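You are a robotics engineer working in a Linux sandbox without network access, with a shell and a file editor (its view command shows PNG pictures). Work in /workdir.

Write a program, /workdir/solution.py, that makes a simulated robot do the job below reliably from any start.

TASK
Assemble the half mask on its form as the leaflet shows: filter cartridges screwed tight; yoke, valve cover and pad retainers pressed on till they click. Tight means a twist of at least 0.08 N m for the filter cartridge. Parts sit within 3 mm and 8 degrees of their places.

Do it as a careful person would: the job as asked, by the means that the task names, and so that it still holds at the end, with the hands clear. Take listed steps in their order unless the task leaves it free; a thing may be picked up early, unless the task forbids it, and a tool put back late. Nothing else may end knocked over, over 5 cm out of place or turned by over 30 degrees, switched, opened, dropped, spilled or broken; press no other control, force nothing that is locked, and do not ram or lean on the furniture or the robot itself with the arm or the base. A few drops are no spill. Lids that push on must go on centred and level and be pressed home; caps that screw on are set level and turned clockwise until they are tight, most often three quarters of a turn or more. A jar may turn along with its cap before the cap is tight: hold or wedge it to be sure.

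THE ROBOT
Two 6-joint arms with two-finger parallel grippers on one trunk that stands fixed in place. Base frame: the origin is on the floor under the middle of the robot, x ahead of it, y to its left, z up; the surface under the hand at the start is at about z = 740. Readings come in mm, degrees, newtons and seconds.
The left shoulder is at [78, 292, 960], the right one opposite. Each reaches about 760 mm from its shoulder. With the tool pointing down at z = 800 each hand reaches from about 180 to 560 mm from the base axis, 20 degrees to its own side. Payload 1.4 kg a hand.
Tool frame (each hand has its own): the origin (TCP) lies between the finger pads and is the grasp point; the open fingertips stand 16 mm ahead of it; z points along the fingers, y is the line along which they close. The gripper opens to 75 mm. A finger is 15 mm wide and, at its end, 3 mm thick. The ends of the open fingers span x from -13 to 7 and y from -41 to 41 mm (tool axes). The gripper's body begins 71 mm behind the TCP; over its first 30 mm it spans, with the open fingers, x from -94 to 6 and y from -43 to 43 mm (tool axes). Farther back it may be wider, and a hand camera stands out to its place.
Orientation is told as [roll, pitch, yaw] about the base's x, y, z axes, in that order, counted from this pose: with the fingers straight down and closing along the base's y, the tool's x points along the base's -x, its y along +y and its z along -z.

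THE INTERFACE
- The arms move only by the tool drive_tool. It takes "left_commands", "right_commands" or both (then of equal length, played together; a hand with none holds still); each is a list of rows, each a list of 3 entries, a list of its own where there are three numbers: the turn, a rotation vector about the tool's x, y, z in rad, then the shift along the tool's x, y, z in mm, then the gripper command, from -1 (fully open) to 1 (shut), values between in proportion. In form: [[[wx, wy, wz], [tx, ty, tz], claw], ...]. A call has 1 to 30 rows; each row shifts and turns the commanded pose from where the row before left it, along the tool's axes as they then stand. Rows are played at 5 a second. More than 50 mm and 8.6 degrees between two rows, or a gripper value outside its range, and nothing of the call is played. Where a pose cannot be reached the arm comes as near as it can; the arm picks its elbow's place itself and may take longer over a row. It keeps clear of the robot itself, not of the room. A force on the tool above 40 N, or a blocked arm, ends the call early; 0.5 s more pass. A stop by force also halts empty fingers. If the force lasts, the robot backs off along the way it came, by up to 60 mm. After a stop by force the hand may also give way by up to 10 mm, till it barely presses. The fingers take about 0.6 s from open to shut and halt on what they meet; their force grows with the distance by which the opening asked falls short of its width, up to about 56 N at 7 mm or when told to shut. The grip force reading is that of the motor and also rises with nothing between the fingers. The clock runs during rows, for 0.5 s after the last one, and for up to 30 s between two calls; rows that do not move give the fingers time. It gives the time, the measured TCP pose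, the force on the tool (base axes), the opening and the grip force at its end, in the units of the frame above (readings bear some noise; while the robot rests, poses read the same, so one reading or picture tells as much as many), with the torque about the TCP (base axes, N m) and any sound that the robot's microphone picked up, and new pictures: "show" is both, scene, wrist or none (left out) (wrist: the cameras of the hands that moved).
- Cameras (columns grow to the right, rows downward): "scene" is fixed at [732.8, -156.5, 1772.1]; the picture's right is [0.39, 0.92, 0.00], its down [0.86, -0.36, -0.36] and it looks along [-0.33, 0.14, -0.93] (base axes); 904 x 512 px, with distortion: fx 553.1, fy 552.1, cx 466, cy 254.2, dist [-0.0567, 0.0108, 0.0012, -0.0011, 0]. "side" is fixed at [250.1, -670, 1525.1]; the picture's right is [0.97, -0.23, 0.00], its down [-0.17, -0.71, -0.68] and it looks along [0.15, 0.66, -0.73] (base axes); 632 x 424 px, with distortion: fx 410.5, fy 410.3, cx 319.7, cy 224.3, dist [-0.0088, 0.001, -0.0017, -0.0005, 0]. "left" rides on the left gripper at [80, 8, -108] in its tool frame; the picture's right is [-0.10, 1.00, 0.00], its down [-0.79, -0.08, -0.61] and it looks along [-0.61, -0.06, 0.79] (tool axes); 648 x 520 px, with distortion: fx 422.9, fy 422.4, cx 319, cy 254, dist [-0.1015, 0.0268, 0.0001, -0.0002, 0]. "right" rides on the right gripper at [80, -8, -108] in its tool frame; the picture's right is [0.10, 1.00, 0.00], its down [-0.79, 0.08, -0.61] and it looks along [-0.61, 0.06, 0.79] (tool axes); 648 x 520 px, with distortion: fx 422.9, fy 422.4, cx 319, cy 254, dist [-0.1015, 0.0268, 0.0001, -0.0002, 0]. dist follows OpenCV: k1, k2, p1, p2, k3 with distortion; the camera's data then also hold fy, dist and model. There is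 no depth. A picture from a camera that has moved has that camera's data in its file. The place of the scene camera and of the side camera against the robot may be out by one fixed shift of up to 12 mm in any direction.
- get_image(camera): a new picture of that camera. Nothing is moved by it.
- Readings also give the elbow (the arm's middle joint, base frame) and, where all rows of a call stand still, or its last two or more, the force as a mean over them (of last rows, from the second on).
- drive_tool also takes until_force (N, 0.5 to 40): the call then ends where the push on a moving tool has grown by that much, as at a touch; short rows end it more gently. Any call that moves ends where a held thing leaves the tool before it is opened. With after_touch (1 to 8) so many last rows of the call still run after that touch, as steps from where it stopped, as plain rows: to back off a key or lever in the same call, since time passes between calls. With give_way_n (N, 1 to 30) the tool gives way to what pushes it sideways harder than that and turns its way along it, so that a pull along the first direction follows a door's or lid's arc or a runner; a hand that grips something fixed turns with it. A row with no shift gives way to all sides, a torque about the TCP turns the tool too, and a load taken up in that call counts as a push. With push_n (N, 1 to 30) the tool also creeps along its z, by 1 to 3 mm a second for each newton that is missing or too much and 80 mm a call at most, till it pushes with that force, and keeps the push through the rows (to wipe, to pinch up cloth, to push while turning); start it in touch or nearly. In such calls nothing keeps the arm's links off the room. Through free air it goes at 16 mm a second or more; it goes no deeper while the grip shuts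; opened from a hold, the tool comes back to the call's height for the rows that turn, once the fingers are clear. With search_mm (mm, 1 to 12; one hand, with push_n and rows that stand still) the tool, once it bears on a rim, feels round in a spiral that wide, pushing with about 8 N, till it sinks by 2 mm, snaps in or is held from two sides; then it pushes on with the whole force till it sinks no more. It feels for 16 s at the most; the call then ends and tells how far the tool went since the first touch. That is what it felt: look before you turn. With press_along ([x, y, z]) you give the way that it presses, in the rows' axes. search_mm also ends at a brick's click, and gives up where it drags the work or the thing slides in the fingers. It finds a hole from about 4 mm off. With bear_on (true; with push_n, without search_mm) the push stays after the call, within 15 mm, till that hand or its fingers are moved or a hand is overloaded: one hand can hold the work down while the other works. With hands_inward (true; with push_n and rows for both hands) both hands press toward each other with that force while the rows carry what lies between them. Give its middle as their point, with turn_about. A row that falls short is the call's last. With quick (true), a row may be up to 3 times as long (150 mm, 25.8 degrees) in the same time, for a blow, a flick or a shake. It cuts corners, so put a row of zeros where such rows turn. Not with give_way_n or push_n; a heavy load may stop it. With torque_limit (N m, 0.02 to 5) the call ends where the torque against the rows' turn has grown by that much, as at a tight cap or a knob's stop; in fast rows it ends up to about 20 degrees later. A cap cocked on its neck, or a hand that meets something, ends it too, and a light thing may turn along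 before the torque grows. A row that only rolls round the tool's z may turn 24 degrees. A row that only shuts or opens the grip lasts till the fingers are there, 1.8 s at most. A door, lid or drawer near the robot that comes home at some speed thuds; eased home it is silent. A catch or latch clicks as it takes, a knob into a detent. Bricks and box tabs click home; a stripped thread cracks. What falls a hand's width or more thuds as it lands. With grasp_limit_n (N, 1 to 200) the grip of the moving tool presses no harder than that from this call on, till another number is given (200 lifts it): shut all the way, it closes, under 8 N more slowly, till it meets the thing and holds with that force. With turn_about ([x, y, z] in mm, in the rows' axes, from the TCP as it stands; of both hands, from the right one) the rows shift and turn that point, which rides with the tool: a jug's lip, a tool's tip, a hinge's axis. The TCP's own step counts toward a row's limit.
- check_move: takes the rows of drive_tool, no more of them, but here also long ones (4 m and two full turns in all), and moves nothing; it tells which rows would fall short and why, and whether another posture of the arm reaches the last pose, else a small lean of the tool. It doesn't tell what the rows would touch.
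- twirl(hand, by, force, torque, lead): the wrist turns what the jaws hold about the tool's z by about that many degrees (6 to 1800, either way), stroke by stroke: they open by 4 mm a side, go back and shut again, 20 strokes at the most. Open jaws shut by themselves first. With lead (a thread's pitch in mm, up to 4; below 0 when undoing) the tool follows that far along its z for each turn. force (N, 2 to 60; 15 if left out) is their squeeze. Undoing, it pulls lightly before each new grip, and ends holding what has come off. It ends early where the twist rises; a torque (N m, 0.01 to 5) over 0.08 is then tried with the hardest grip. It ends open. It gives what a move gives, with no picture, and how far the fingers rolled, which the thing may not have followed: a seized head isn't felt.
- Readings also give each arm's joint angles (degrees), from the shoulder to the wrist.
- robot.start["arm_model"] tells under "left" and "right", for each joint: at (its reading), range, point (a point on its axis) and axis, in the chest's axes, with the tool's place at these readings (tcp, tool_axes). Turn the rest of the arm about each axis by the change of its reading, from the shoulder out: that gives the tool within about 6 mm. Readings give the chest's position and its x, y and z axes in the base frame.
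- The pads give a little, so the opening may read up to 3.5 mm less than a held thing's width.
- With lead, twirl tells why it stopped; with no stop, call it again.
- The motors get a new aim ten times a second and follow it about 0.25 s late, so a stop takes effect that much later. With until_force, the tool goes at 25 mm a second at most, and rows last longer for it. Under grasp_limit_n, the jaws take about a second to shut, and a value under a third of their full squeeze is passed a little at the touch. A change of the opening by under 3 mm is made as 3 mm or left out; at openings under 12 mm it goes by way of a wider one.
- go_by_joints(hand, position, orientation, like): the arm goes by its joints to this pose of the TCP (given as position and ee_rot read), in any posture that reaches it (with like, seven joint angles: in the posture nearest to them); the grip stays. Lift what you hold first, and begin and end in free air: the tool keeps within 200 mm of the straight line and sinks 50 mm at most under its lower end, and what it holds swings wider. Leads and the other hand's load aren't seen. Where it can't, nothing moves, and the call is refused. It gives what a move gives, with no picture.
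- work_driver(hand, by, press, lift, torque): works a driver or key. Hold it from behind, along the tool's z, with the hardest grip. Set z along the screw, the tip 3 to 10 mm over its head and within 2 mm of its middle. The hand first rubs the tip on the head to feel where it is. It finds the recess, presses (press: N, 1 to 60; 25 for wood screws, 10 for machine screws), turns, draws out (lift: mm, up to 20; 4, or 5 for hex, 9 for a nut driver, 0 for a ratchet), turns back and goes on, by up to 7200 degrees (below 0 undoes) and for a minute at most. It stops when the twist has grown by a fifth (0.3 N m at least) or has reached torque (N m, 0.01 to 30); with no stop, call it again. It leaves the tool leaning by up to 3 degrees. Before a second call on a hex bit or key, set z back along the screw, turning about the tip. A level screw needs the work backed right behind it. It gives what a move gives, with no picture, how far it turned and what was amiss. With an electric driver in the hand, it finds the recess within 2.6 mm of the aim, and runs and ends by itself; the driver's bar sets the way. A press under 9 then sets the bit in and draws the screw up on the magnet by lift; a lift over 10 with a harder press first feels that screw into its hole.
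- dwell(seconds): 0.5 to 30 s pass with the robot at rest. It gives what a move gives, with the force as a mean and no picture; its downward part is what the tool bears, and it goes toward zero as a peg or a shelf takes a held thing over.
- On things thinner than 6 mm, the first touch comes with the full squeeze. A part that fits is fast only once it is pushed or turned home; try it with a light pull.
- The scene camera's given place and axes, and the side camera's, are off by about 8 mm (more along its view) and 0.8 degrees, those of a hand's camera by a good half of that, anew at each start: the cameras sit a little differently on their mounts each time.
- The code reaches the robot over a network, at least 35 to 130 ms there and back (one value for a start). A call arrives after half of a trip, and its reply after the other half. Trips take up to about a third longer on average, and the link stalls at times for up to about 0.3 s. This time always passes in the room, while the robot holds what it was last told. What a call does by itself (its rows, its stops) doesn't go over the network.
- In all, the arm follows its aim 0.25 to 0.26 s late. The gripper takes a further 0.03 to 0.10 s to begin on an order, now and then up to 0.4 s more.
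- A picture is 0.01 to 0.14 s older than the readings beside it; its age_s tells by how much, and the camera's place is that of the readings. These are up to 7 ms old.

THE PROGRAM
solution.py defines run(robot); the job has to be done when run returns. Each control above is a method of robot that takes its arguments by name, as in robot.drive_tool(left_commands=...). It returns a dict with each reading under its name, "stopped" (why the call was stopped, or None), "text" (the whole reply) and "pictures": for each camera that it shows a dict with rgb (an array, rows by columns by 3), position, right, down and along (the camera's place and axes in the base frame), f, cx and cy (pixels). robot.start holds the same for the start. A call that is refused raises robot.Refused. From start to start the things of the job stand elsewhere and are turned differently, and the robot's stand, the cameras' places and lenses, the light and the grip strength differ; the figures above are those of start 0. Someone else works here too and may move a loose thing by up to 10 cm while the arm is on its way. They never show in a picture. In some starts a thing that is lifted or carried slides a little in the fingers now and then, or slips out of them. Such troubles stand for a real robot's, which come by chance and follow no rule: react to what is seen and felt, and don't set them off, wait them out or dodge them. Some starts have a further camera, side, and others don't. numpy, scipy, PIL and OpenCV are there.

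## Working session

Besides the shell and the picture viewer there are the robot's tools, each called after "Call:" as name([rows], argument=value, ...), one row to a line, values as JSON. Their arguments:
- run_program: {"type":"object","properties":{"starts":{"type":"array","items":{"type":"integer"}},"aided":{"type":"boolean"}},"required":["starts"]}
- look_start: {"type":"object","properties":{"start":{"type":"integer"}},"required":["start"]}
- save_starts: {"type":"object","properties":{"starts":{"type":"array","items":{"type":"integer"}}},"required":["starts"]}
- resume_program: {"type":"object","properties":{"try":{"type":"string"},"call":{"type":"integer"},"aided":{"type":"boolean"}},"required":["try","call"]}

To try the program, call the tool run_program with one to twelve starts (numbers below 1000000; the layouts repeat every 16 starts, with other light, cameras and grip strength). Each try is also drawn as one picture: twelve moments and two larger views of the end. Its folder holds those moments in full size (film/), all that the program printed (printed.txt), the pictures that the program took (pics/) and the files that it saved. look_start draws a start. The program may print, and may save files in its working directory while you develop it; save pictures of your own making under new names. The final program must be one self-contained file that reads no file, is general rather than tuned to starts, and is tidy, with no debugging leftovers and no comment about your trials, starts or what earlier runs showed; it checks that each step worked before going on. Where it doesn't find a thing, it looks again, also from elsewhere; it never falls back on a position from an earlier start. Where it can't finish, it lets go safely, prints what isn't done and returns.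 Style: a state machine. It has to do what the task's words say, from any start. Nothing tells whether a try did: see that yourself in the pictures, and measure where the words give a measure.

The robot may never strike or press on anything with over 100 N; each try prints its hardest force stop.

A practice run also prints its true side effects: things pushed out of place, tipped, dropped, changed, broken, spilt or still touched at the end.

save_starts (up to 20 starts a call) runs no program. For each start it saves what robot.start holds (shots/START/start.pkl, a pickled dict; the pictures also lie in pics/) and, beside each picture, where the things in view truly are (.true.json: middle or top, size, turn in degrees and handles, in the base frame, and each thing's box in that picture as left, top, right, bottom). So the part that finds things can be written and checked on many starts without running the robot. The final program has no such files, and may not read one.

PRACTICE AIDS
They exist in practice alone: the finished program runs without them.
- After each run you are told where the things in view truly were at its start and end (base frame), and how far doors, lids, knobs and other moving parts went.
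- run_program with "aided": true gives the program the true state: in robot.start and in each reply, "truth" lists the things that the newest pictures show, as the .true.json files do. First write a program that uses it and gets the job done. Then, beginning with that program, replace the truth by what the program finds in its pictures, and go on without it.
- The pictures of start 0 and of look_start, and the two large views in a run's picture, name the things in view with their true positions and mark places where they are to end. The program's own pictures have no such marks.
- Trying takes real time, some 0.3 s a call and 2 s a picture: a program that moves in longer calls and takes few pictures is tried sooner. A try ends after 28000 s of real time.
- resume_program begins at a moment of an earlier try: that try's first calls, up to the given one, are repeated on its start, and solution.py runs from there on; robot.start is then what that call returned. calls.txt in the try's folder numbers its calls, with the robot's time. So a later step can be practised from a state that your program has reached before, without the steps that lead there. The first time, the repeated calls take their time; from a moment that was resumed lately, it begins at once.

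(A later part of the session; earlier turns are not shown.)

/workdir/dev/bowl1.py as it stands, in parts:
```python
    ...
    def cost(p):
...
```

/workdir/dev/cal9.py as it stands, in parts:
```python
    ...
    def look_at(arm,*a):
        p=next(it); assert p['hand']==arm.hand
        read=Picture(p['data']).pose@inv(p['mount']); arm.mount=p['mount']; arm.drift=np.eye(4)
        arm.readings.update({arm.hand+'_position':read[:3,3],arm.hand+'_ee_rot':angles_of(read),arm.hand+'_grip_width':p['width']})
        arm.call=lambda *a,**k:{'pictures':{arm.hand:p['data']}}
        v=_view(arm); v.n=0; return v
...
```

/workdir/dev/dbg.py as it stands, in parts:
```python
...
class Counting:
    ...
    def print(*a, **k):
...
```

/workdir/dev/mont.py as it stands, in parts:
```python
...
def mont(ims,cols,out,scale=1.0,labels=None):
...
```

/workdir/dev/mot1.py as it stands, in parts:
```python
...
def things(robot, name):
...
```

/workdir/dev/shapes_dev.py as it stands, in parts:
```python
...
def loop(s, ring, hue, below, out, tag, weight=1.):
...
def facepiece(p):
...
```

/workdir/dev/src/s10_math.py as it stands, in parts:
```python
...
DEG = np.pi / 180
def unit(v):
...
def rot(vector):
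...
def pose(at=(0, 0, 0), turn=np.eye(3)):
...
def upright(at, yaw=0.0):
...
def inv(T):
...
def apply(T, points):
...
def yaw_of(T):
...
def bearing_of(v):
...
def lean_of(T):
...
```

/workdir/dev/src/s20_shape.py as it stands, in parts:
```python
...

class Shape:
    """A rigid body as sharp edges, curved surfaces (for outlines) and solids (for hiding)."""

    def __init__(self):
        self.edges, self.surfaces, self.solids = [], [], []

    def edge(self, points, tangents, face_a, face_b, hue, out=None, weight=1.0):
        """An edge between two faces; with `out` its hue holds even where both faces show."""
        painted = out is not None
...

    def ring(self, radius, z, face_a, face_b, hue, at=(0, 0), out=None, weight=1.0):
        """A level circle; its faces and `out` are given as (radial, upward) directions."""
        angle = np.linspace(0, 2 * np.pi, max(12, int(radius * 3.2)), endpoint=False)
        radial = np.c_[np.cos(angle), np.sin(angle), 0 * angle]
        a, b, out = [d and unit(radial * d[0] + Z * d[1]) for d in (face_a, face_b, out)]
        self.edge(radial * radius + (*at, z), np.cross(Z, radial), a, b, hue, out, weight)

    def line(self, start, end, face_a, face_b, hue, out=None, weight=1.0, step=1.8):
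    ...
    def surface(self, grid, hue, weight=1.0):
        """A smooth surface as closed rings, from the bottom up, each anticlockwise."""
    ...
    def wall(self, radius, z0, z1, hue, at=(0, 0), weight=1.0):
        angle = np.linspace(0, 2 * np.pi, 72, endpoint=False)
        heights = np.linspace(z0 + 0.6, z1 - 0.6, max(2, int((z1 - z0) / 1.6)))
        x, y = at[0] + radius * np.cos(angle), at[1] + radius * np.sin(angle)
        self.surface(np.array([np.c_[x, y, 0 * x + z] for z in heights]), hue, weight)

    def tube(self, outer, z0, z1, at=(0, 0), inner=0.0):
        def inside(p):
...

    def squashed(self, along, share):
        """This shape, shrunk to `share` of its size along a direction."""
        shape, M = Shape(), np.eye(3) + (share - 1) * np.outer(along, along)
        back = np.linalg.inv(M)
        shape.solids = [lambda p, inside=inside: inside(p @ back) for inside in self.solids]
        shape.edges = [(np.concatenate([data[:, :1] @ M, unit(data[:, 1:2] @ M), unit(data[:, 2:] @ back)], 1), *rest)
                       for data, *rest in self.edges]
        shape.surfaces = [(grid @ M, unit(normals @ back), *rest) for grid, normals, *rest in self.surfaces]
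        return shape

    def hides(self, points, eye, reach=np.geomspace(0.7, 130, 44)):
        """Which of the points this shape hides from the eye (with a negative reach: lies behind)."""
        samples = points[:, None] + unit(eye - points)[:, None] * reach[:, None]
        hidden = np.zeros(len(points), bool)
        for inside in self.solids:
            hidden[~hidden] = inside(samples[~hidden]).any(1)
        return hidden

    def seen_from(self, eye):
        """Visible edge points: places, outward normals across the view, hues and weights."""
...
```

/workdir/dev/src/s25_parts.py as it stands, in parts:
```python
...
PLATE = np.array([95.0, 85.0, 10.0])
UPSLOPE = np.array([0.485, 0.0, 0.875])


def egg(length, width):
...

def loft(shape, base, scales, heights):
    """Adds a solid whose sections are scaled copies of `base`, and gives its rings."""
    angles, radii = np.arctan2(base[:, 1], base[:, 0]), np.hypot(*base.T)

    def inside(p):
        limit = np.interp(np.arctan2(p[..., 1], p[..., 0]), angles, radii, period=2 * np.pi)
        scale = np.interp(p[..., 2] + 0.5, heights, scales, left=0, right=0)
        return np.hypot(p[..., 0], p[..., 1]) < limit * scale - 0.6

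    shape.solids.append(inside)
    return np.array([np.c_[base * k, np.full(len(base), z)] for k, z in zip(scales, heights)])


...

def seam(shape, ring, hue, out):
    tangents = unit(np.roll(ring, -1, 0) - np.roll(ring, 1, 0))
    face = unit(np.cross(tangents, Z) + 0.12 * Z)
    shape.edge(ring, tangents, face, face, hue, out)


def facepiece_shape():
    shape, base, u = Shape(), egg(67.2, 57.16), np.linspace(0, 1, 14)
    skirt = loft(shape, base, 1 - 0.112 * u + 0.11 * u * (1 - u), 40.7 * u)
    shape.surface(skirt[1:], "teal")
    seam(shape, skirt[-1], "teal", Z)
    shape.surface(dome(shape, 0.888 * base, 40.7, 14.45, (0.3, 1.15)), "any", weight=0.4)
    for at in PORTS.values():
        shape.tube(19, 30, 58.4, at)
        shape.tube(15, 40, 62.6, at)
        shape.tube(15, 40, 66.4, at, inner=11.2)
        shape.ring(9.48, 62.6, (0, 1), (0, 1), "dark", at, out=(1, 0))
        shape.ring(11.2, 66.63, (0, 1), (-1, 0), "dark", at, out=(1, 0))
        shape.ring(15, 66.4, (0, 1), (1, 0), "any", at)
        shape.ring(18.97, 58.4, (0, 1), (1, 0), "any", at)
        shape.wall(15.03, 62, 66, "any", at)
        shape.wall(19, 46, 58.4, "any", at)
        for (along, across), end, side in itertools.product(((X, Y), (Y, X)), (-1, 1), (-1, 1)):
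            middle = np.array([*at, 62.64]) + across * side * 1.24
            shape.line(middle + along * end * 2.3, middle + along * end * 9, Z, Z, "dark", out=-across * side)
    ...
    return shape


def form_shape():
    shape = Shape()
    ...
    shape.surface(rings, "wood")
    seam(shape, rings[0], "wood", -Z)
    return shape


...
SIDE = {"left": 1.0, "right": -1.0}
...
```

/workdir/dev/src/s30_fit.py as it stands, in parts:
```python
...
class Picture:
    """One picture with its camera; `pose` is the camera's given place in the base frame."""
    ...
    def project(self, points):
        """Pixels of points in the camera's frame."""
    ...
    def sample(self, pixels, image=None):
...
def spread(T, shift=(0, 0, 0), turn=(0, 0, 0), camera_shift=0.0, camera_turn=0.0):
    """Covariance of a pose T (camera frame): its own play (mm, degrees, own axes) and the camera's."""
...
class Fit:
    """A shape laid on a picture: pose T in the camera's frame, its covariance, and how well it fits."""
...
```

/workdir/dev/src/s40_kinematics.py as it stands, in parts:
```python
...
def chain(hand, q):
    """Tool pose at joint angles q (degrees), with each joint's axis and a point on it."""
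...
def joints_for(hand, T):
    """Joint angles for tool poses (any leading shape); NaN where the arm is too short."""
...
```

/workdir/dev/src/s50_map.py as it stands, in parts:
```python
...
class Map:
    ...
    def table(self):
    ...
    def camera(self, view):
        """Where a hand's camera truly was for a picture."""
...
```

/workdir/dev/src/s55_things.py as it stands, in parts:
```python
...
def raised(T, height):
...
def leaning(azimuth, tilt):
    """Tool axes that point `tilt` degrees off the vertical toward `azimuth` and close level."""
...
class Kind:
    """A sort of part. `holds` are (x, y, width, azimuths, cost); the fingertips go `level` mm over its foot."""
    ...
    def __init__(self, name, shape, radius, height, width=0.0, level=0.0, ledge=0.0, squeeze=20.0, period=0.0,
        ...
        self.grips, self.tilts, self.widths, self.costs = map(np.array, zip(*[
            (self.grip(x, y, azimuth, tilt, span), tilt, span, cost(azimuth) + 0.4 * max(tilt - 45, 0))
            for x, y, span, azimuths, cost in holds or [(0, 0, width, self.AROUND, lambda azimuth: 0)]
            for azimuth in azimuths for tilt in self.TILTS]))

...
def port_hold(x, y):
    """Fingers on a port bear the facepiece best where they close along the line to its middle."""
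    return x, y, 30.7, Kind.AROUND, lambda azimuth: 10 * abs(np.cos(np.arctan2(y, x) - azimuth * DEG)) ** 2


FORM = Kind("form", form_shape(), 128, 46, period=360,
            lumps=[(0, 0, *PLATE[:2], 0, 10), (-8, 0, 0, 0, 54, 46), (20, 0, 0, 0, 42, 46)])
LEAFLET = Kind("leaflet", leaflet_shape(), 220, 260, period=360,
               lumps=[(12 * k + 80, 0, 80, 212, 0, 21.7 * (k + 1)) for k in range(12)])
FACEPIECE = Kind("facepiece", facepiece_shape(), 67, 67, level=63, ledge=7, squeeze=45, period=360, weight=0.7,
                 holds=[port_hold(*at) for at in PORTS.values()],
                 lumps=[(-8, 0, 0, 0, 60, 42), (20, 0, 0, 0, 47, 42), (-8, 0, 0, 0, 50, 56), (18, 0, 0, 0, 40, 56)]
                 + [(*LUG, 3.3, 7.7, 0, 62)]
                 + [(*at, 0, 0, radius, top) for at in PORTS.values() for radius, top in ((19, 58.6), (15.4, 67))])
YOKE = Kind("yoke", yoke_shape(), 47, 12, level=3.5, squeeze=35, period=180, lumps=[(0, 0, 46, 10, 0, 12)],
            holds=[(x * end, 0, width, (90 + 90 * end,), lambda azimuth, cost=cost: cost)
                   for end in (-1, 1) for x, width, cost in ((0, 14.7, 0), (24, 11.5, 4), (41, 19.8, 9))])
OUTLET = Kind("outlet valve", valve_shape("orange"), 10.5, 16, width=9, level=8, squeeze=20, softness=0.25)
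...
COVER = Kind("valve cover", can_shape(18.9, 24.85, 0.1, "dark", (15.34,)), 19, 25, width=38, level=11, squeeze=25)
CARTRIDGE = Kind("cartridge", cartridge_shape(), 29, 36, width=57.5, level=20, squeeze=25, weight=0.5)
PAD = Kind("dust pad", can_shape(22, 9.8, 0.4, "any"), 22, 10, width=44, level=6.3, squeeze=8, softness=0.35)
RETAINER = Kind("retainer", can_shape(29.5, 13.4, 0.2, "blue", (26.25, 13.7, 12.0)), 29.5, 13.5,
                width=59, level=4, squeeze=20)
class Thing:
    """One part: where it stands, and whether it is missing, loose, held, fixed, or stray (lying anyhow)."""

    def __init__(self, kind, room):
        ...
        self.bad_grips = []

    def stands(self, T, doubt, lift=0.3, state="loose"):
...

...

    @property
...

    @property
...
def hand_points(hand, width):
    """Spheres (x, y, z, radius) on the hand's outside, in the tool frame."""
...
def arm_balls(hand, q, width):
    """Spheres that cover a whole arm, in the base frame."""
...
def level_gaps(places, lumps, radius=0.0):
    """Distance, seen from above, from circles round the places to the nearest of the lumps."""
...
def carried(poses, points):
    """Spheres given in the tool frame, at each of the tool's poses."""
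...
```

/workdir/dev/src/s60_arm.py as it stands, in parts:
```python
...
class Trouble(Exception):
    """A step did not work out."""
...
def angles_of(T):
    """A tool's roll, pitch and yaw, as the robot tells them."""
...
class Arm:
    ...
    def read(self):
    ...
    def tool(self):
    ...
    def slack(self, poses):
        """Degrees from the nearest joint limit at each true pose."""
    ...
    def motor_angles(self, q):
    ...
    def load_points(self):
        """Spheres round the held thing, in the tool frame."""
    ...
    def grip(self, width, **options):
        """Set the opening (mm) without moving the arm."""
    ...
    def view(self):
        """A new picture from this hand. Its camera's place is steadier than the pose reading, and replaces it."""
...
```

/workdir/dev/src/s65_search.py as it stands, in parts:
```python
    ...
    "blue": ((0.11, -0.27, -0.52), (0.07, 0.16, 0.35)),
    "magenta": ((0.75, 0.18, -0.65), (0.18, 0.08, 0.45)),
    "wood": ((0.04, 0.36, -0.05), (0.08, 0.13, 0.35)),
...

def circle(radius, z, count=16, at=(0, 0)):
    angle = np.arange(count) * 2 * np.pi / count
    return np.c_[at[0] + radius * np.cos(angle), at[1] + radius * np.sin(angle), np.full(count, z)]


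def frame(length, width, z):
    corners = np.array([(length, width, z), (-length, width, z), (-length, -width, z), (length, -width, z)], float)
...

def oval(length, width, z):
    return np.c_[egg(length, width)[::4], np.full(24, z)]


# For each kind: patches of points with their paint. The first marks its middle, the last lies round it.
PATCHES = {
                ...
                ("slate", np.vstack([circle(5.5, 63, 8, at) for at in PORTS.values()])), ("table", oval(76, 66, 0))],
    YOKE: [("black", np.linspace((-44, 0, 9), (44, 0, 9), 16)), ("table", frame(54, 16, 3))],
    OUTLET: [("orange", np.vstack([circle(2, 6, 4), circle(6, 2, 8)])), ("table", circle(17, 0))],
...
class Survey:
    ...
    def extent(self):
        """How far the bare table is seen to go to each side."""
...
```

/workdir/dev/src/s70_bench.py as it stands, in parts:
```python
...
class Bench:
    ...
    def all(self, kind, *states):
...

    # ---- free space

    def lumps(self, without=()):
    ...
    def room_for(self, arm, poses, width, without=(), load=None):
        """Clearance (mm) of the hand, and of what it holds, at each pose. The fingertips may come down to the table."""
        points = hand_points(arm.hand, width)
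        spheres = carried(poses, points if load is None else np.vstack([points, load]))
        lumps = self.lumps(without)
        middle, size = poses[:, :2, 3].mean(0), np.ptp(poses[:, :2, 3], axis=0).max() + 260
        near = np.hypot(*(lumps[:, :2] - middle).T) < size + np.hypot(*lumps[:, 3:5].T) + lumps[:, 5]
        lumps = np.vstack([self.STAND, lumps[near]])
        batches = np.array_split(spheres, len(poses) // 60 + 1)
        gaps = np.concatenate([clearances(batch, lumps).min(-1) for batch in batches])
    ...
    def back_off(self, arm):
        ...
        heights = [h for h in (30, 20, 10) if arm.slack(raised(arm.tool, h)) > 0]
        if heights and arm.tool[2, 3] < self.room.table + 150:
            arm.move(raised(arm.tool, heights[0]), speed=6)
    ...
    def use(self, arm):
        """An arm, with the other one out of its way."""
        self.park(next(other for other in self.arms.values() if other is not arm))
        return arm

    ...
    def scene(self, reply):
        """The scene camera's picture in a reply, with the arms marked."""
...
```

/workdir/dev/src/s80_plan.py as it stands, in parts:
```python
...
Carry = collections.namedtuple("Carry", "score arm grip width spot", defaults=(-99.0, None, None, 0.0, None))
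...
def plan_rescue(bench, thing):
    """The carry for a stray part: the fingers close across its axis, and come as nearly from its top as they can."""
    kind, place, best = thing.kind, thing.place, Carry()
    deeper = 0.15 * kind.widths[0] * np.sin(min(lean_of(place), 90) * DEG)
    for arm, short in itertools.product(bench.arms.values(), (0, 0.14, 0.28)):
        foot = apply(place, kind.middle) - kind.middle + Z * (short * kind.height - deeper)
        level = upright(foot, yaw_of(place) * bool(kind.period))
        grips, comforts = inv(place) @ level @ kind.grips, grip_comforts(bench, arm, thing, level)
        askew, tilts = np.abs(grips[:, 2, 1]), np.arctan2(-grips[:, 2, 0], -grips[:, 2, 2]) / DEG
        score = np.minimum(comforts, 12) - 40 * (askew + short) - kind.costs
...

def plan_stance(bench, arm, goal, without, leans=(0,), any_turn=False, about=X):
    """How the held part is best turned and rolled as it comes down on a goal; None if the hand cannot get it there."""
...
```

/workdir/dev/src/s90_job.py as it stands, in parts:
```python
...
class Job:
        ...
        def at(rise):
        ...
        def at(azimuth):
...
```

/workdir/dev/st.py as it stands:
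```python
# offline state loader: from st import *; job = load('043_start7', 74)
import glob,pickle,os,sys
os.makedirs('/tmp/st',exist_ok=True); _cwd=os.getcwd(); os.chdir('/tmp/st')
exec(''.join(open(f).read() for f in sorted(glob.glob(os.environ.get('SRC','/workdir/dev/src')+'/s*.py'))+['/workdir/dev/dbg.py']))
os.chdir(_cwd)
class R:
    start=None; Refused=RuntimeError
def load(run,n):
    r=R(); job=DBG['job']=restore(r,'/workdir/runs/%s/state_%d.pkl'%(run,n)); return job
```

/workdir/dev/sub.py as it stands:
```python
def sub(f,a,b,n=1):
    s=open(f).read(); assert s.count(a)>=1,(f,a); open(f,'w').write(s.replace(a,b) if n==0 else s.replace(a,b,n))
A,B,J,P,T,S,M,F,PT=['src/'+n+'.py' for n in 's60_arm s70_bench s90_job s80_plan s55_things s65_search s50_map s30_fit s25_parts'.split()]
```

View /tmp/v.png

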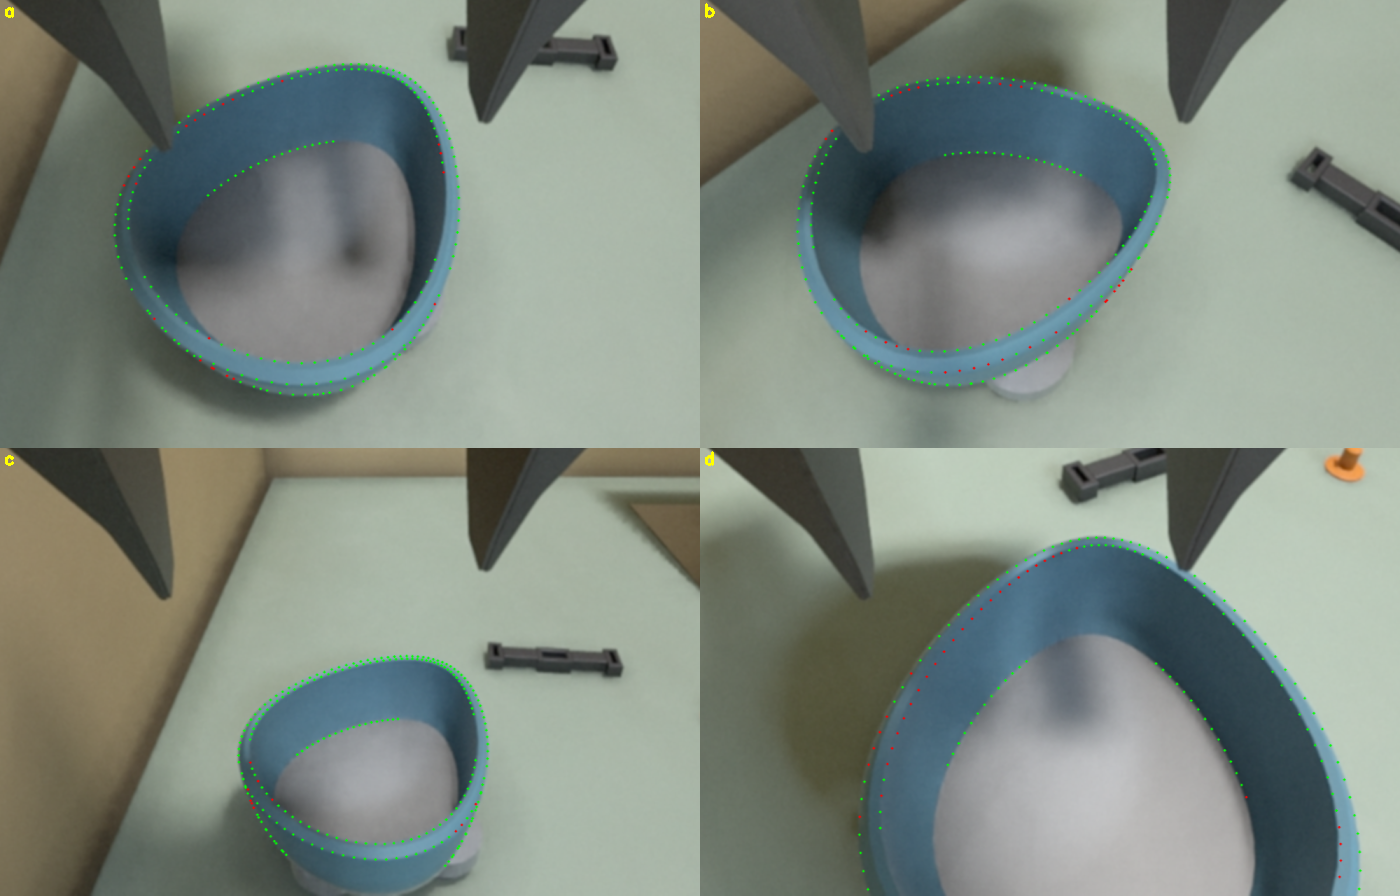

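```bash
cd /workdir/dev; cp -r src bak/src_066a; python - <<'E'
from sub import *
SH='src/s20_shape.py'
sub(SH,'''    def ring(self, radius, z, face_a, face_b, hue, at=(0, 0), out=None, weight=1.0):
        """A level circle; its faces and `out` are given as (radial, upward) directions."""
        angle = np.linspace(0, 2 * np.pi, max(12, int(radius * 3.2)), endpoint=False)
        radial = np.c_[np.cos(angle), np.sin(angle), 0 * angle]
        a, b, out = [d and unit(radial * d[0] + Z * d[1]) for d in (face_a, face_b, out)]
        self.edge(radial * radius + (*at, z), np.cross(Z, radial), a, b, hue, out, weight)
''','''    def loop(self, points, face_a, face_b, hue, out=None, weight=1.0):
        """A level edge that runs anticlockwise; its faces and `out` are given as (outward, upward) directions."""
        tangents = unit(np.roll(points, -1, 0) - np.roll(points, 1, 0))
        a, b, out = [d and unit(np.cross(tangents, Z) * d[0] + Z * d[1]) for d in (face_a, face_b, out)]
        self.edge(points, tangents, a, b, hue, out, weight)

    def ring(self, radius, z, face_a, face_b, hue, at=(0, 0), **options):
        self.loop(circle(radius, z, max(12, int(radius * 3.2)), at), face_a, face_b, hue, **options)
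''')
sub(SH,'''        angle = np.linspace(0, 2 * np.pi, 72, endpoint=False)
        heights = np.linspace(z0 + 0.6, z1 - 0.6, max(2, int((z1 - z0) / 1.6)))
        x, y = at[0] + radius * np.cos(angle), at[1] + radius * np.sin(angle)
        self.surface(np.array([np.c_[x, y, 0 * x + z] for z in heights]), hue, weight)
''','''        heights = np.linspace(z0 + 0.6, z1 - 0.6, max(2, int((z1 - z0) / 1.6)))
        self.surface(np.array([circle(radius, z, 72, at) for z in heights]), hue, weight)
''')
C='''def circle(radius, z, count=16, at=(0, 0)):
    angle = np.arange(count) * 2 * np.pi / count
    return np.c_[at[0] + radius * np.cos(angle), at[1] + radius * np.sin(angle), np.full(count, z)]


'''
sub(S,C,''); sub(SH,'class Shape:',C+'class Shape:')
a=open(SH).read(); i=a.index('    def squashed('); j=a.index('    def hides(')
open(SH,'w').write(a[:i]+'''    def warped(self, M, shift=0.0):
        """This shape, mapped by a symmetric matrix and then shifted."""
        shape, back = Shape(), np.linalg.inv(M)
        shape.solids = [lambda p, inside=inside: inside((p - shift) @ back) for inside in self.solids]
        shape.edges = [(np.hstack([data[:, :1] @ M + shift, unit(data[:, 1:2] @ M), unit(data[:, 2:] @ back)]), *rest)
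                       for data, *rest in self.edges]
        shape.surfaces = [(grid @ M + shift, unit(normals @ back), *rest) for grid, normals, *rest in self.surfaces]
        return shape

    def squashed(self, along, share):
        """This shape, shrunk to `share` of its size along a direction."""
        return self.warped(np.eye(3) + (share - 1) * np.outer(along, along))

'''+a[j:])
sub(PT,'''def seam(shape, ring, hue, out):
    tangents = unit(np.roll(ring, -1, 0) - np.roll(ring, 1, 0))
    face = unit(np.cross(tangents, Z) + 0.12 * Z)
    shape.edge(ring, tangents, face, face, hue, out)


''','')
sub(PT,'seam(shape, skirt[-1], "teal", Z)','shape.loop(skirt[-1], (1, 0.12), (1, 0.12), "teal", out=(0, 1))')
sub(PT,'seam(shape, rings[0], "wood", -Z)','shape.loop(rings[0], (1, 0.12), (1, 0.12), "wood", out=(0, -1))')
sub(PT,'''UPSLOPE = np.array([0.485, 0.0, 0.875])
''','''UPSLOPE = np.array([0.485, 0.0, 0.875])
OVERTURN = pose(66.4 * Z, np.diag([1.0, -1.0, -1.0]))
''')
sub(PT,'''def loft(''','''def oval(length, width, z, step=4):
    points = egg(length, width)[::step]
    return np.c_[points, np.full(len(points), z)]


def loft(''')
sub(S,'''def oval(length, width, z):
    return np.c_[egg(length, width)[::4], np.full(24, z)]


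''','')
sub(PT,'''def form_shape():''','''def bowl_shape():
    """The facepiece where it lies upside down, and shows the two edges of its rim."""
    shape = facepiece_shape()
    shape.loop(oval(66.0, 56.0, -0.6, 1), (0, -1), (1, 0), "teal")
    shape.loop(oval(62.6, 52.6, -0.6, 1), (0, -1), (-1, 0), "teal")
    return shape.warped(OVERTURN[:3, :3], OVERTURN[:3, 3])


def form_shape():''')
E
cat > eq3.py <<'E'
import glob,numpy as np
def ld(d):
    g={}; exec(''.join(open(f).read() for f in sorted(glob.glob(d+'/s*.py'))),g); return g
a,b=ld('bak/src_066a'),ld('src')
for k in 'FORM FACEPIECE YOKE OUTLET COVER CARTRIDGE PAD RETAINER LEAFLET'.split():
    for sq in (1,.8):
        x,y=[g[k].shape.squashed(np.array([.6,.8,0]),sq).seen_from(np.array([90.,40,150])) for g in (a,b)]
        print(k,sq,len(x[0]),len(y[0]),max(np.abs(p-q).max() for p,q in zip(x,y)))
E
python eq3.py | awk '{printf "%s; ", $0}'; echo
cat > bowl2.py <<'E'
from bowl1 import *
import bowl1
V=[view('065_start209',n) for n in (18,22,26,27,28,29)]
def mk(o,i):
    shape = facepiece_shape()
    shape.loop(oval(67.2-o, 57.16-o, -0.6, 1), (0, -1), (1, 0), "teal")
    shape.loop(oval(67.2-i, 57.16-i, -0.6, 1), (0, -1), (-1, 0), "teal")
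    return shape.warped(OVERTURN[:3, :3], OVERTURN[:3, 3])
for o,i in [(0,4.5),(.6,4.5),(1.2,4.5),(1.8,4.5),(2.4,4.5),(1.2,3.5),(1.2,5.5),(1.8,5.5)]:
    sh=mk(o,i); r=[]
    for b,a,v in V:
        cam=b.room.camera(v); T=inv(cam)@upright((484,356,b.room.table),-32)
        f=Fit(v,sh,T,spread(T,(5,5,2.5),(.5,.5,5)),10); r.append([f.score,*(cam@f.T)[:3,3]])
    r=np.array(r); print(o,i,r[:,0],r[:,0].mean().round(3),r[:,1:].mean(0),r[:,1:].std(0))
E
python bowl2.py
```

```text
FORM 1 406 406 0.0; FORM 0.8 411 411 0.0; FACEPIECE 1 637 637 2.1316282072803006e-14; FACEPIECE 0.8 626 626 2.1316282072803006e-14; YOKE 1 326 326 0.0; YOKE 0.8 324 324 0.0; OUTLET 1 66 66 9.325873406851315e-15; OUTLET 0.8 65 65 7.993605777301127e-15; COVER 1 158 158 1.687538997430238e-14; COVER 0.8 161 161 1.509903313490213e-14; CARTRIDGE 1 326 326 2.5757174171303632e-14; CARTRIDGE 0.8 323 323 2.398081733190338e-14; PAD 1 102 102 8.881784197001252e-15; PAD 0.8 104 104 8.881784197001252e-15; RETAINER 1 302 302 2.6201263381153694e-14; RETAINER 0.8 304 304 2.4313884239290928e-14; 
0 4.5 [0.69 0.74 0.74 0.77 0.74 0.73] 0.734 [484.72 356.55 737.23] [1.21 0.95 0.58]
0.6 4.5 [0.66 0.72 0.76 0.76 0.74 0.78] 0.738 [484.3  356.54 738.13] [1.19 0.95 0.67]
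1.2 4.5 [0.64 0.69 0.77 0.75 0.73 0.81] 0.731 [483.98 356.57 738.88] [1.12 0.92 0.82]
1.8 4.5 [0.65 0.71 0.77 0.76 0.73 0.81] 0.739 [483.88 356.62 739.36] [1.04 0.8  0.92]
2.4 4.5 [0.58 0.66 0.75 0.73 0.71 0.57] 0.665 [483.94 356.85 739.83] [0.72 0.93 1.05]
1.2 3.5 [0.61 0.63 0.77 0.71 0.72 0.73] 0.696 [483.8  356.53 738.99] [1.05 0.95 0.73]
1.2 5.5 [0.64 0.66 0.76 0.71 0.71 0.74] 0.703 [483.95 356.57 739.05] [1.03 0.94 0.78]
1.8 5.5 [0.68 0.72 0.75 0.75 0.71 0.86] 0.744 [483.9  356.6  739.48] [0.8  0.79 0.73]Traceback (most recent call last):
  File "/workdir/dev/eq3.py", line 8, in <module>
    print(k,sq,len(x[0]),len(y[0]),max(np.abs(p-q).max() for p,q in zip(x,y)))
                                   ~~~^^^^^^^^^^^^^^^^^^^^^^^^^^^^^^^^^^^^^^^
  File "/workdir/dev/eq3.py", line 8, in <genexpr>
    print(k,sq,len(x[0]),len(y[0]),max(np.abs(p-q).max() for p,q in zip(x,y)))
                                       ~~~~~~~~~~~~~~~^^
    return umr_maximum(a, axis, None, out, keepdims, initial, where)
ValueError: zero-size array to reduction operation maximum which has no identity
```

```bash
cd /workdir/dev; python - <<'E'
from sub import *
sub(PT,'oval(66.0, 56.0, -0.6, 1)','oval(65.5, 55.5, -0.6, 1)'); sub(PT,'oval(62.6, 52.6, -0.6, 1)','oval(62, 52, -0.6, 1)')
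E
ls ../runs/065_start209/pics | grep scene | tr '\n' ' '; grep -l "masfac:[0-9,-]*/[0-9-]*/1[0-9][0-9]" ../runs/*/log.txt; for r in ../runs/058_*; do echo $r $(grep -E "^== end" $r/log.txt) $(ls $r/pics | grep -c scene); done; cat cfg2.py cfg5.py drop.py drop2.py | head -70
```

```text
000_scene.json 000_scene.png 004_scene.json 004_scene.png 033_scene.json 033_scene.png 099_scene.json 099_scene.png 103_scene.json 103_scene.png 104_scene.json 104_scene.png 181_scene.json 181_scene.png 184_scene.json 184_scene.png 193_scene.json 193_scene.png 196_scene.json 196_scene.png 197_scene.json 197_scene.png 262_scene.json 262_scene.png 265_scene.json 265_scene.png 273_scene.json 273_scene.png 276_scene.json 276_scene.png 277_scene.json 277_scene.png ../runs/058_start129/log.txt
../runs/058_start130/log.txt
../runs/058_start128 == end c1183 t2901 wall 3485 done 12 troubles [3, 0, 0, 0, 0, 0, 3, 5, 0, 1, 0, 0] 38
../runs/058_start129 == end c262 t1404 wall 2869 done 0 troubles [7, 0, 0, 0, 0, 0, 0, 0, 0, 0, 0, 0] 26
../runs/058_start130 == end c184 t539 wall 716 done 0 troubles [7, 0, 0, 0, 0, 0, 0, 0, 0, 0, 0, 0] 30
../runs/058_start131 == end c1186 t2092 wall 2167 done 12 troubles [1, 0, 0, 0, 0, 0, 0, 3, 3, 2, 0, 0] 28
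../runs/058_start132 == end c1030 t1732 wall 1653 done 12 troubles [2, 1, 0, 0, 0, 0, 2, 1, 0, 2, 0, 0] 26
../runs/058_start133 == end c453 t1407 wall 2228 done 6 troubles [1, 1, 0, 0, 0, 0, 7, 0, 0, 0, 0, 0] 30
../runs/058_start134 == end c1046 t1702 wall 1731 done 12 troubles [1, 0, 0, 0, 0, 0, 3, 0, 1, 0, 0, 1] 24
../runs/058_start143 == end c1162 t1809 wall 1586 done 12 troubles [0, 4, 0, 0, 0, 0, 2, 1, 0, 1, 0, 0] 24
RESUME='/workdir/runs/049_start105/state_147.pkl'
STOP_AFTER = lambda job: job.seats[1].done or sum(s.troubles for s in job.seats) > 3
RESUME='/workdir/runs/055_start118/state_582.pkl'
STOP_AFTER = lambda job: job.state is State.SCREW or job.seat.troubles > 8
DROPS = {}
_offer = Job.offer
def offer_(self):
    todo = DROPS.get(self.seats.index(self.seat))
    if not todo: return _offer(self)
    lean, at, height = todo.pop(0); bench, arm = self.bench, self.arm; kind = arm.load.kind
    if at[0] < 150: at = apply(self.seats[0].place, (*at, 0))[:2]
    Rs = Rotation.random(30000, random_state=len(todo)).as_matrix(); leans = np.arccos((Rs @ arm.in_hand[:3, 2])[:, 2]) / DEG
    All = Rs; T = None
    for less, h in itertools.product((0, 10, 20, 30), range(height, 200, 20)):
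        Rs = All[np.abs(leans - lean + less) < 5]
        poses = np.array([pose(np.r_[at, bench.room.table + h] - R @ apply(arm.in_hand, kind.middle), R) for R in Rs])
        ok = (bench.comfort(arm, poses, 75) > 6) & (np.abs(Rs[:, 2, 1]) < .7) & (Rs[:, 2, 2] < .5)
        for k in sorted(np.flatnonzero(ok), key=lambda k: apart(poses[k], arm.tool)[1])[:8]:
            way = bench.way(arm, poses[k])
            if way is not None: T = poses[k]; break
        if T is not None: break
    if T is None: log('no drop pose'); return _offer(self)
    arm.go(way); thing, arm.load = arm.load, None; arm.grip(75)
    log('DROPPED', kind.name, lean - less, at, h); self.seat.troubles = 0
    thing.stands(arm.tool @ arm.in_hand, 50, state='missing'); raise Trouble('dropped')
Job.offer = offer_
_offer = Job.offer
RND = {}
def offer_(self):
    bench, arm, seat = self.bench, self.arm, self.seat
    if not RND:
        RND['r'] = r = np.random.default_rng(int(abs(sum(self.robot.start['left_position'])) * 1000)); RND['todo'] = set(r.choice([0, 0, 6, 6, 7, 7, 8, 9], 4, replace=False).tolist()); log('drops', RND['todo'])
    k = self.seats.index(seat)
    if k not in RND['todo']: return _offer(self)
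    RND['todo'].discard(k); kind = arm.load.kind
    stance = plan_stance(bench, arm, seat.place, [seat.base.part], seat.leans)
    way = None if stance is None else bench.way(arm, raised(seat.place @ stance @ inv(arm.in_hand), seat.mouth + 20))
    if way is None: return _offer(self)
    n = int(np.clip(RND['r'].uniform(.1, .95) * len(way), 1, len(way) - 1))
    arm.go(way[:n]); at = arm.tool @ arm.in_hand
    thing, arm.load = arm.load, None; arm.claw = -1.0; arm.go(way[n:])
    log('DROPPED', kind.name, at[:3, 3].round())
    thing.stands(arm.tool @ arm.in_hand, 50, state='missing'); raise Trouble('dropped')
Job.offer = offer_
STOP_AFTER = lambda job: job.seat and job.seat.troubles > 6
```

```bash
cd /workdir/dev; for r in 129 130; do grep -o "masfac:[0-9,-]*/[0-9-]*/1[0-9][0-9]" ../runs/058_start$r/log.txt | uniq | head -3; ls ../runs/058_start$r/pics | grep scene.png | tr '\n' ' '; grep DROPPED ../runs/058_start$r/log.txt; done; python - <<'E'
import cv2,glob,numpy as np
from mont import mont
fs=[sorted(glob.glob('/workdir/runs/%s/pics/*scene.png'%r))[k] for r,k in (('065_start209',3),('058_start129',4),('058_start130',4))]
mont([cv2.imread(f)[:,180:720,::-1] for f in fs],3,'/tmp/v.png',.85,['209','129','130'])
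E
```

```text
masfac:558,98,774/107/179
000_scene.png 004_scene.png 033_scene.png 092_scene.png 096_scene.png 097_scene.png 184_scene.png 187_scene.png 208_scene.png 211_scene.png 212_scene.png 288_scene.png 291_scene.png DROPPED facepiece [574. -64. 829.]
masfac:490,-357,774/126/180
000_scene.png 004_scene.png 008_scene.png 038_scene.png 042_scene.png 072_scene.png 076_scene.png 137_scene.png 140_scene.png 170_scene.png 173_scene.png 174_scene.png 195_scene.png 198_scene.png 199_scene.png DROPPED facepiece [ 502. -202.  822.]
```

View /tmp/v.png

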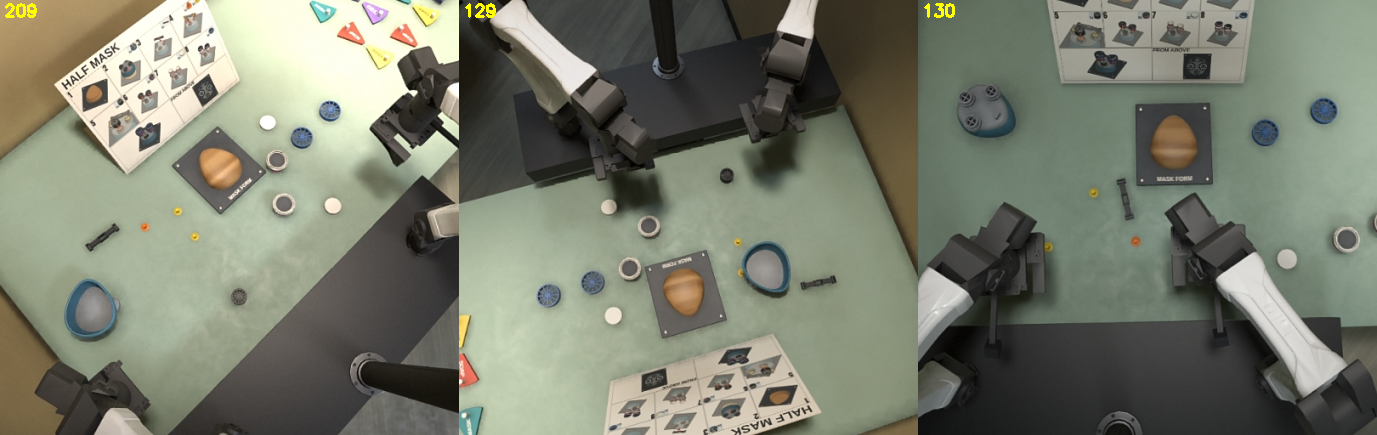

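```bash
cd /workdir/dev; python - <<'E'
from sub import *
sub(T,'''YOKE = Kind(''','''BOWL = Kind("facepiece", bowl_shape(), 67, 66.4, level=52, squeeze=45, period=360, weight=0.7, holds=rim_holds(),
            lumps=[(-8, 0, 0, 0, 60, 66.4), (20, 0, 0, 0, 47, 66.4)])
YOKE = Kind(''')
sub(T,'''FORM = Kind(''','''def rim_holds():
    """Fingers astride the rim of the overturned facepiece, at places all round it."""
    rim = egg(64.2, 54.2)
    tangents = np.roll(rim, -1, 0) - np.roll(rim, 1, 0)
    return [(*at, 6, (bearing_of(way), bearing_of(-way)), lambda azimuth: 0) for at, way in zip(rim[::2], tangents[::2])]


FORM = Kind(''')
E
cat > bowl3.py <<'E'
from off import *
def scene(run,name):
    d=json.load(open('/workdir/runs/%s/pics/%s.json'%(run,name))); d['rgb']=cv2.imread('/workdir/runs/%s/pics/%s.png'%(run,name))[:,:,::-1]; return Picture(d)
CASES=[('065_start209','103_scene',(484,356)),('058_start129','096_scene',(558,98)),('058_start130','195_scene',(490,-357))]
if __name__=='__main__':
  for run,name,c in CASES:
    p=scene(run,name); best=None
    for yaw in range(0,360,30):
        T=inv(p.pose)@upright((*c,740),yaw); f=Fit(p,BOWL.shape,T,spread(T,(12,12,1),(.5,.5,20)),16)
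        if best is None or f.score>best.score: best=f
    T=best.T; print(run,best.score,(p.pose@T)[:3,3],yaw_of(p.pose@T))
    r,g,b=np.moveaxis(np.log(p.rgb+4),-1,0); tone=np.dstack([(r+b)/2-g,(r-b)/2,(r+g+b)/3])
    s=lambda P:p.sample(p.project(apply(T,P))[None],tone)[0]
    tab=np.median(s(oval(100,90,0)),0)
    for n,P in (('floor',np.vstack([circle(8,45),circle(22,45)])),('rim',oval(63,53,60)),('wall',oval(60,50,55))): print('   ',n,*np.percentile(s(P)-tab,[10,50,90],axis=0))
E
python bowl3.py
```

```text
065_start209 0.885838373062891 [509.69 345.4  739.72] -34.73602923650571
    floor [ 0.11 -0.04 -0.1 ] [ 0.11 -0.04  0.  ] [ 0.11 -0.03  0.05]
    rim [-0.01 -0.32 -0.43] [-0.   -0.26 -0.36] [ 0.01 -0.24 -0.26]
    wall [-0.04 -0.37 -0.82] [-0.02 -0.31 -0.6 ] [ 0.04 -0.19 -0.28]
058_start129 0.8771514245870113 [552.88 103.57 739.79] 17.026462383577435
    floor [ 0.1  -0.02 -0.05] [ 0.1  -0.02  0.03] [ 0.11 -0.01  0.07]
    rim [-0.02 -0.25 -0.45] [-0.01 -0.23 -0.4 ] [ 0.02 -0.2  -0.37]
    wall [-0.06 -0.33 -1.04] [-0.03 -0.31 -0.79] [ 0.05 -0.14 -0.22]
058_start130 0.8365667015273212 [ 513.3  -364.43  739.79] 37.60530597368664
    floor [ 0.1  -0.02 -0.09] [ 0.1  -0.02  0.01] [ 0.11 -0.02  0.05]
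    rim [-0.02 -0.28 -0.62] [-0.01 -0.26 -0.47] [ 0.02 -0.2  -0.37]
    wall [-0.05 -0.35 -1.  ] [-0.04 -0.33 -0.89] [ 0.06 -0.13 -0.29]
```

```bash
cd /workdir/dev; python - <<'E'
from sub import *
sub(S,'''    "magenta": ((0.75''','''    "teal": ((-0.01, -0.27, -0.55), (0.06, 0.12, 0.4)),
    "magenta": ((0.75''')
sub(S,'''    YOKE: [("black"''','''    BOWL: [("grey", np.vstack([circle(8, 45, 8), circle(22, 45)])), ("teal", oval(63, 53, 60)),
           ("table", oval(80, 70, 0))],
    YOKE: [("black"''')
sub(T,'cost(azimuth) + 0.4 * max(tilt - 45, 0))','cost(azimuth, tilt) + 0.4 * max(tilt - 45, 0))')
sub(T,'self.AROUND, lambda azimuth: 0)]','self.AROUND, lambda *_: 0)]')
sub(T,'Kind.AROUND, lambda azimuth: 10 *','Kind.AROUND, lambda azimuth, _: 10 *')
sub(T,'lambda azimuth, cost=cost: cost)','lambda *_, cost=cost: cost)')
a=open(T).read(); i=a.index('def rim_holds'); j=a.index('FORM = Kind(')
open(T,'w').write(a[:i]+'''def rim_holds():
    """Fingers astride the rim of the overturned facepiece. The flatter they come, the farther they can turn it."""
    rim = egg(64.2, 54.2)[::2]
    return [(*at, 6, (bearing_of(way), bearing_of(-way)), lambda _, tilt: 0.9 * (60 - tilt))
            for at, way in zip(rim, np.roll(rim, -1, 0) - np.roll(rim, 1, 0))]


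'''+a[j:])
sub(T,'''    """One part: where it stands, and whether it is missing, loose, held, fixed, or stray (lying anyhow)."""''',
 '''    """One part: where it stands, and whether it is missing, loose, held, fixed, or stray (lying anyhow).
    The overturned facepiece is a thing of its own, the bowl, which is absent as a rule."""''')
# bench
sub(B,'''    # ---- free space
''','''    def other(self, arm):
        return next(other for other in self.arms.values() if other is not arm)

    # ---- free space
''')
sub(B,'''        """Clearance (mm) of the hand, and of what it holds, at each pose. The fingertips may come down to the table."""
        points = hand_points(arm.hand, width)
        spheres = carried(poses, points if load is None else np.vstack([points, load]))
        lumps = self.lumps(without)
''','''        """Clearance (mm) of the hand, and of what it holds, at each pose. The fingertips may come down to the table.
        The other arm counts while it holds something; else it is parked."""
        points, other, lumps = hand_points(arm.hand, width), self.other(arm), self.lumps(without)
        spheres = carried(poses, points if load is None else np.vstack([points, load]))
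        if other.load:
            balls = arm_balls(other.hand, other.q, other.width)
            lumps = np.vstack([lumps, [(x, y, 0, 0, 0, radius, z + radius) for x, y, z, radius in balls]])
''')
sub(B,'''        if heights and arm.tool[2, 3] < self.room.table + 150:''','''        if heights and (arm.tool[2, 3] < self.room.table + 150 or self.other(arm).load):''')
sub(B,'''        """An arm, with the other one out of its way."""
        self.park(next(other for other in self.arms.values() if other is not arm))
''','''        """An arm, with the other one out of its way unless it has something to hand over."""
        if not self.other(arm).load:
            self.park(self.other(arm))
''')
# plan
sub(P,'''    """The carry for a stray part: the fingers close across its axis, and come as nearly from its top as they can."""
    kind, place, best = thing.kind, thing.place, Carry()
    deeper = 0.15 * kind.widths[0] * np.sin(min(lean_of(place), 90) * DEG)
    for arm, short in itertools.product(bench.arms.values(), (0, 0.14, 0.28)):
        foot = apply(place, kind.middle) - kind.middle + Z * (short * kind.height - deeper)
        level = upright(foot, yaw_of(place) * bool(kind.period))
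''','''    """The carry for a stray part: the fingers close across its axis, and come as nearly from its top as they can.
    The facepiece is taken by its own holds however it leans."""
    kind, place, best = thing.kind, thing.place, Carry()
    deeper = 0.15 * kind.widths[0] * np.sin(min(lean_of(place), 90) * DEG)
    for arm, short in itertools.product((arm for arm in bench.arms.values() if not arm.load), (0, 0.14, 0.28)):
        foot = apply(place, kind.middle) - kind.middle + Z * (short * kind.height - deeper)
        level = place if kind in (FACEPIECE, BOWL) else upright(foot, yaw_of(place) * bool(kind.period))
''')
sub(P,'''def plan_stance(''','''def plan_handover(bench, arm):
    """The pose in which a hand, lying level and rolled over, holds the overturned facepiece out to the other."""
    side = SIDE[arm.hand]
    axes = [leaning(-side * azimuth, tilt) @ rot(Z * roll * DEG)
            for azimuth in range(30, 121, 10) for tilt in range(70, 111, 5) for roll in range(130, 231, 10)]
    places = itertools.product((340, 400, 460), (0, 60 * side), bench.room.table + np.array([135, 170]))
    poses = np.array([pose(at, R) for at in places for R in axes])
    poses = poses[np.minimum(arm.slack(poses), arm.slack(poses @ pose(-90 * Z))) > 5]
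    for T in sorted(poses, key=lambda T: lean_of(T @ arm.in_hand @ OVERTURN)):
        if bench.room_for(arm, T[None], 30, load=arm.load_points())[0] > 15 and bench.way(arm, T) is not None:
            return T
    raise Trouble("there is no room to hand the facepiece over")


def plan_stance(''')
E
cat > ho1.py <<'E'
from st import *
import time
job=load('065_start209',82); b=job.bench
bowl=Thing(BOWL,b.room); b.things.append(bowl); fp=b.all(FACEPIECE)[0]
def put(arm,T):
    q=joints_for(arm.hand,T); R=chain(arm.hand,arm.motor_angles(q))[0]; arm.readings.update({arm.hand+'_position':R[:3,3],arm.hand+'_ee_rot':angles_of(R)})
park=lambda a:pose((225,min(390,b.extent[a.hand]-125)*SIDE[a.hand],960),leaning(0,5))
rng=np.random.default_rng(int(sys.argv[1]))
for k in range(int(sys.argv[2])):
    for a in b.arms.values(): a.load=None; put(a,park(a)); a.readings[a.hand+'_grip_width']=75
    fp.state='missing'; bowl.state='missing'
    while True:
        at=np.array([rng.uniform(250,720),rng.uniform(-450,450),b.room.table])
        if level_gaps(at,b.lumps(),62)>0: break
    bowl.stands(upright(at,rng.uniform(0,360)),3); c=plan_rescue(b,bowl)
    if c.score<-90: print(at,'no grip'); continue
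    tilt=np.arctan2(-c.grip[2,0],-c.grip[2,2])/DEG; A=c.arm; Bm=b.other(A)
    put(A,raised(bowl.place@c.grip,25)); A.load=bowl; bowl.state='held'; A.in_hand=inv(c.grip); A.readings[A.hand+'_grip_width']=5
    t=time.time()
    try: T=plan_handover(b,A)
    except Trouble as e: print(at,tilt,e); continue
    t=time.time()-t; put(A,T); fp.stands(T@A.in_hand@OVERTURN,8,8,'stray'); d=plan_rescue(b,fp)
    s='%s %s tilt %.0f | %.1fs at %s lean %.0f q %s |'%(at[:2].round(),A.hand,tilt,t,T[:3,3].round(),lean_of(fp.place),A.q.round())
    if d.score<-90: print(s,'NO TAKER'); continue
    G=fp.place@d.grip; Bm.readings[Bm.hand+'_grip_width']=54
    print(s,'taker %.0f tilt %.0f'%(d.score,np.arctan2(-d.grip[2,0],-d.grip[2,2])/DEG),'world %.0f'%(180-lean_of(G)),'room %.0f'%b.room_for(Bm,G[None],54)[0],'way',b.way(Bm,raised(G,60)) is not None)
E
time python ho1.py 0 24
```

```text
[ 269. -435.] right tilt 60 | 0.1s at [340.   0. 876.] lean 40 q [ 22.  46. 114.   7.  10. 103.] | taker 12 tilt 11 world 51 room 48 way True
[251. 322.] left tilt 60 | 0.2s at [340.   0. 876.] lean 40 q [ 22.  46. 114.   7.  10. 103.] | taker 12 tilt 11 world 49 room 39 way True
[391. -70.] left tilt 60 | 0.1s at [340.   0. 876.] lean 40 q [ 22.  46. 114.   7.  10. 103.] | taker 12 tilt 11 world 51 room 48 way True
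[308. 154.] left tilt 60 | 0.2s at [340.   0. 876.] lean 40 q [ 22.  46. 114.   7.  10. 103.] | taker 12 tilt 11 world 37 room 30 way True
[313. 199.] left tilt 60 | 0.2s at [340.   0. 876.] lean 40 q [ 22.  46. 114.   7.  10. 103.] | taker 12 tilt 11 world 43 room 24 way True
[396. -13.] left tilt 60 | 0.1s at [340.   0. 876.] lean 40 q [ 22.  46. 114.   7.  10. 103.] | taker 12 tilt 11 world 50 room 43 way True
[434. 351.] left tilt 60 | 0.1s at [340.   0. 876.] lean 40 q [ 22.  46. 114.   7.  10. 103.] | taker 12 tilt 11 world 51 room 45 way True
[363. 339.] left tilt 60 | 0.2s at [340.   0. 876.] lean 40 q [ 22.  46. 114.   7.  10. 103.] | taker 12 tilt 11 world 49 room 26 way True
[462. 267.] left tilt 60 | 0.1s at [340.   0. 876.] lean 40 q [ 22.  46. 114.   7.  10. 103.] | taker 12 tilt 11 world 51 room 48 way True
[274. -86.] left tilt 60 | 0.2s at [340.   0. 876.] lean 40 q [ 22.  46. 114.   7.  10. 103.] | taker 12 tilt 11 world 36 room 34 way True
[390. 155.] left tilt 60 | 0.1s at [340.   0. 876.] lean 40 q [ 22.  46. 114.   7.  10. 103.] | taker 12 tilt 11 world 50 room 41 way True
[717.7  404.05 741.19] 59.99999999999999 there is no room to hand the facepiece over
[499. 257.] left tilt 60 | 0.1s at [340.   0. 876.] lean 40 q [ 22.  46. 114.   7.  10. 103.] | taker 12 tilt 11 world 51 room 48 way True
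[593. 385.] left tilt 60 | 0.2s at [340.   0. 876.] lean 40 q [ 22.  46. 114.   7.  10. 103.] | taker 12 tilt 11 world 49 room 26 way True
[257. 327.] left tilt 60 | 0.2s at [340.   0. 876.] lean 40 q [ 22.  46. 114.   7.  10. 103.] | taker 12 tilt 11 world 50 room 43 way True
[707. 351.] left tilt 60 | 0.8s at [340.  60. 876.] lean 41 q [ 13.  41. 126.  -3.  10.  96.] | taker 12 tilt 11 world 52 room 24 way True
[627. 381.] left tilt 60 | 0.2s at [340.   0. 876.] lean 40 q [ 22.  46. 114.   7.  10. 103.] | taker 12 tilt 11 world 50 room 41 way True
[ 688. -414.] right tilt 60 | 0.1s at [340.   0. 876.] lean 40 q [ 22.  46. 114.   7.  10. 103.] | taker 12 tilt 11 world 51 room 48 way True
[ 588. -436.] right tilt 60 | 0.1s at [340.   0. 876.] lean 40 q [ 22.  46. 114.   7.  10. 103.] | taker 12 tilt 11 world 51 room 48 way True
[491. 386.] left tilt 60 | 0.2s at [340.   0. 876.] lean 40 q [ 22.  46. 114.   7.  10. 103.] | taker 12 tilt 11 world 42 room 28 way True
[ 645. -390.] right tilt 60 | 0.2s at [340.   0. 876.] lean 40 q [ 22.  46. 114.   7.  10. 103.] | taker 12 tilt 11 world 51 room 46 way True
[364. 349.] left tilt 60 | 0.2s at [340.   0. 876.] lean 40 q [ 22.  46. 114.   7.  10. 103.] | taker 12 tilt 11 world 39 room 27 way True
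[631.  54.] left tilt 60 | 0.1s at [340.   0. 876.] lean 40 q [ 22.  46. 114.   7.  10. 103.] | taker 12 tilt 11 world 51 room 48 way True
[444. 286.] left tilt 60 | 0.2s at [340.   0. 876.] lean 40 q [ 22.  46. 114.   7.  10. 103.] | taker 12 tilt 11 world 51 room 46 way True
real	3m44.329s
user	3m43.179s
sys	0m1.252s
```

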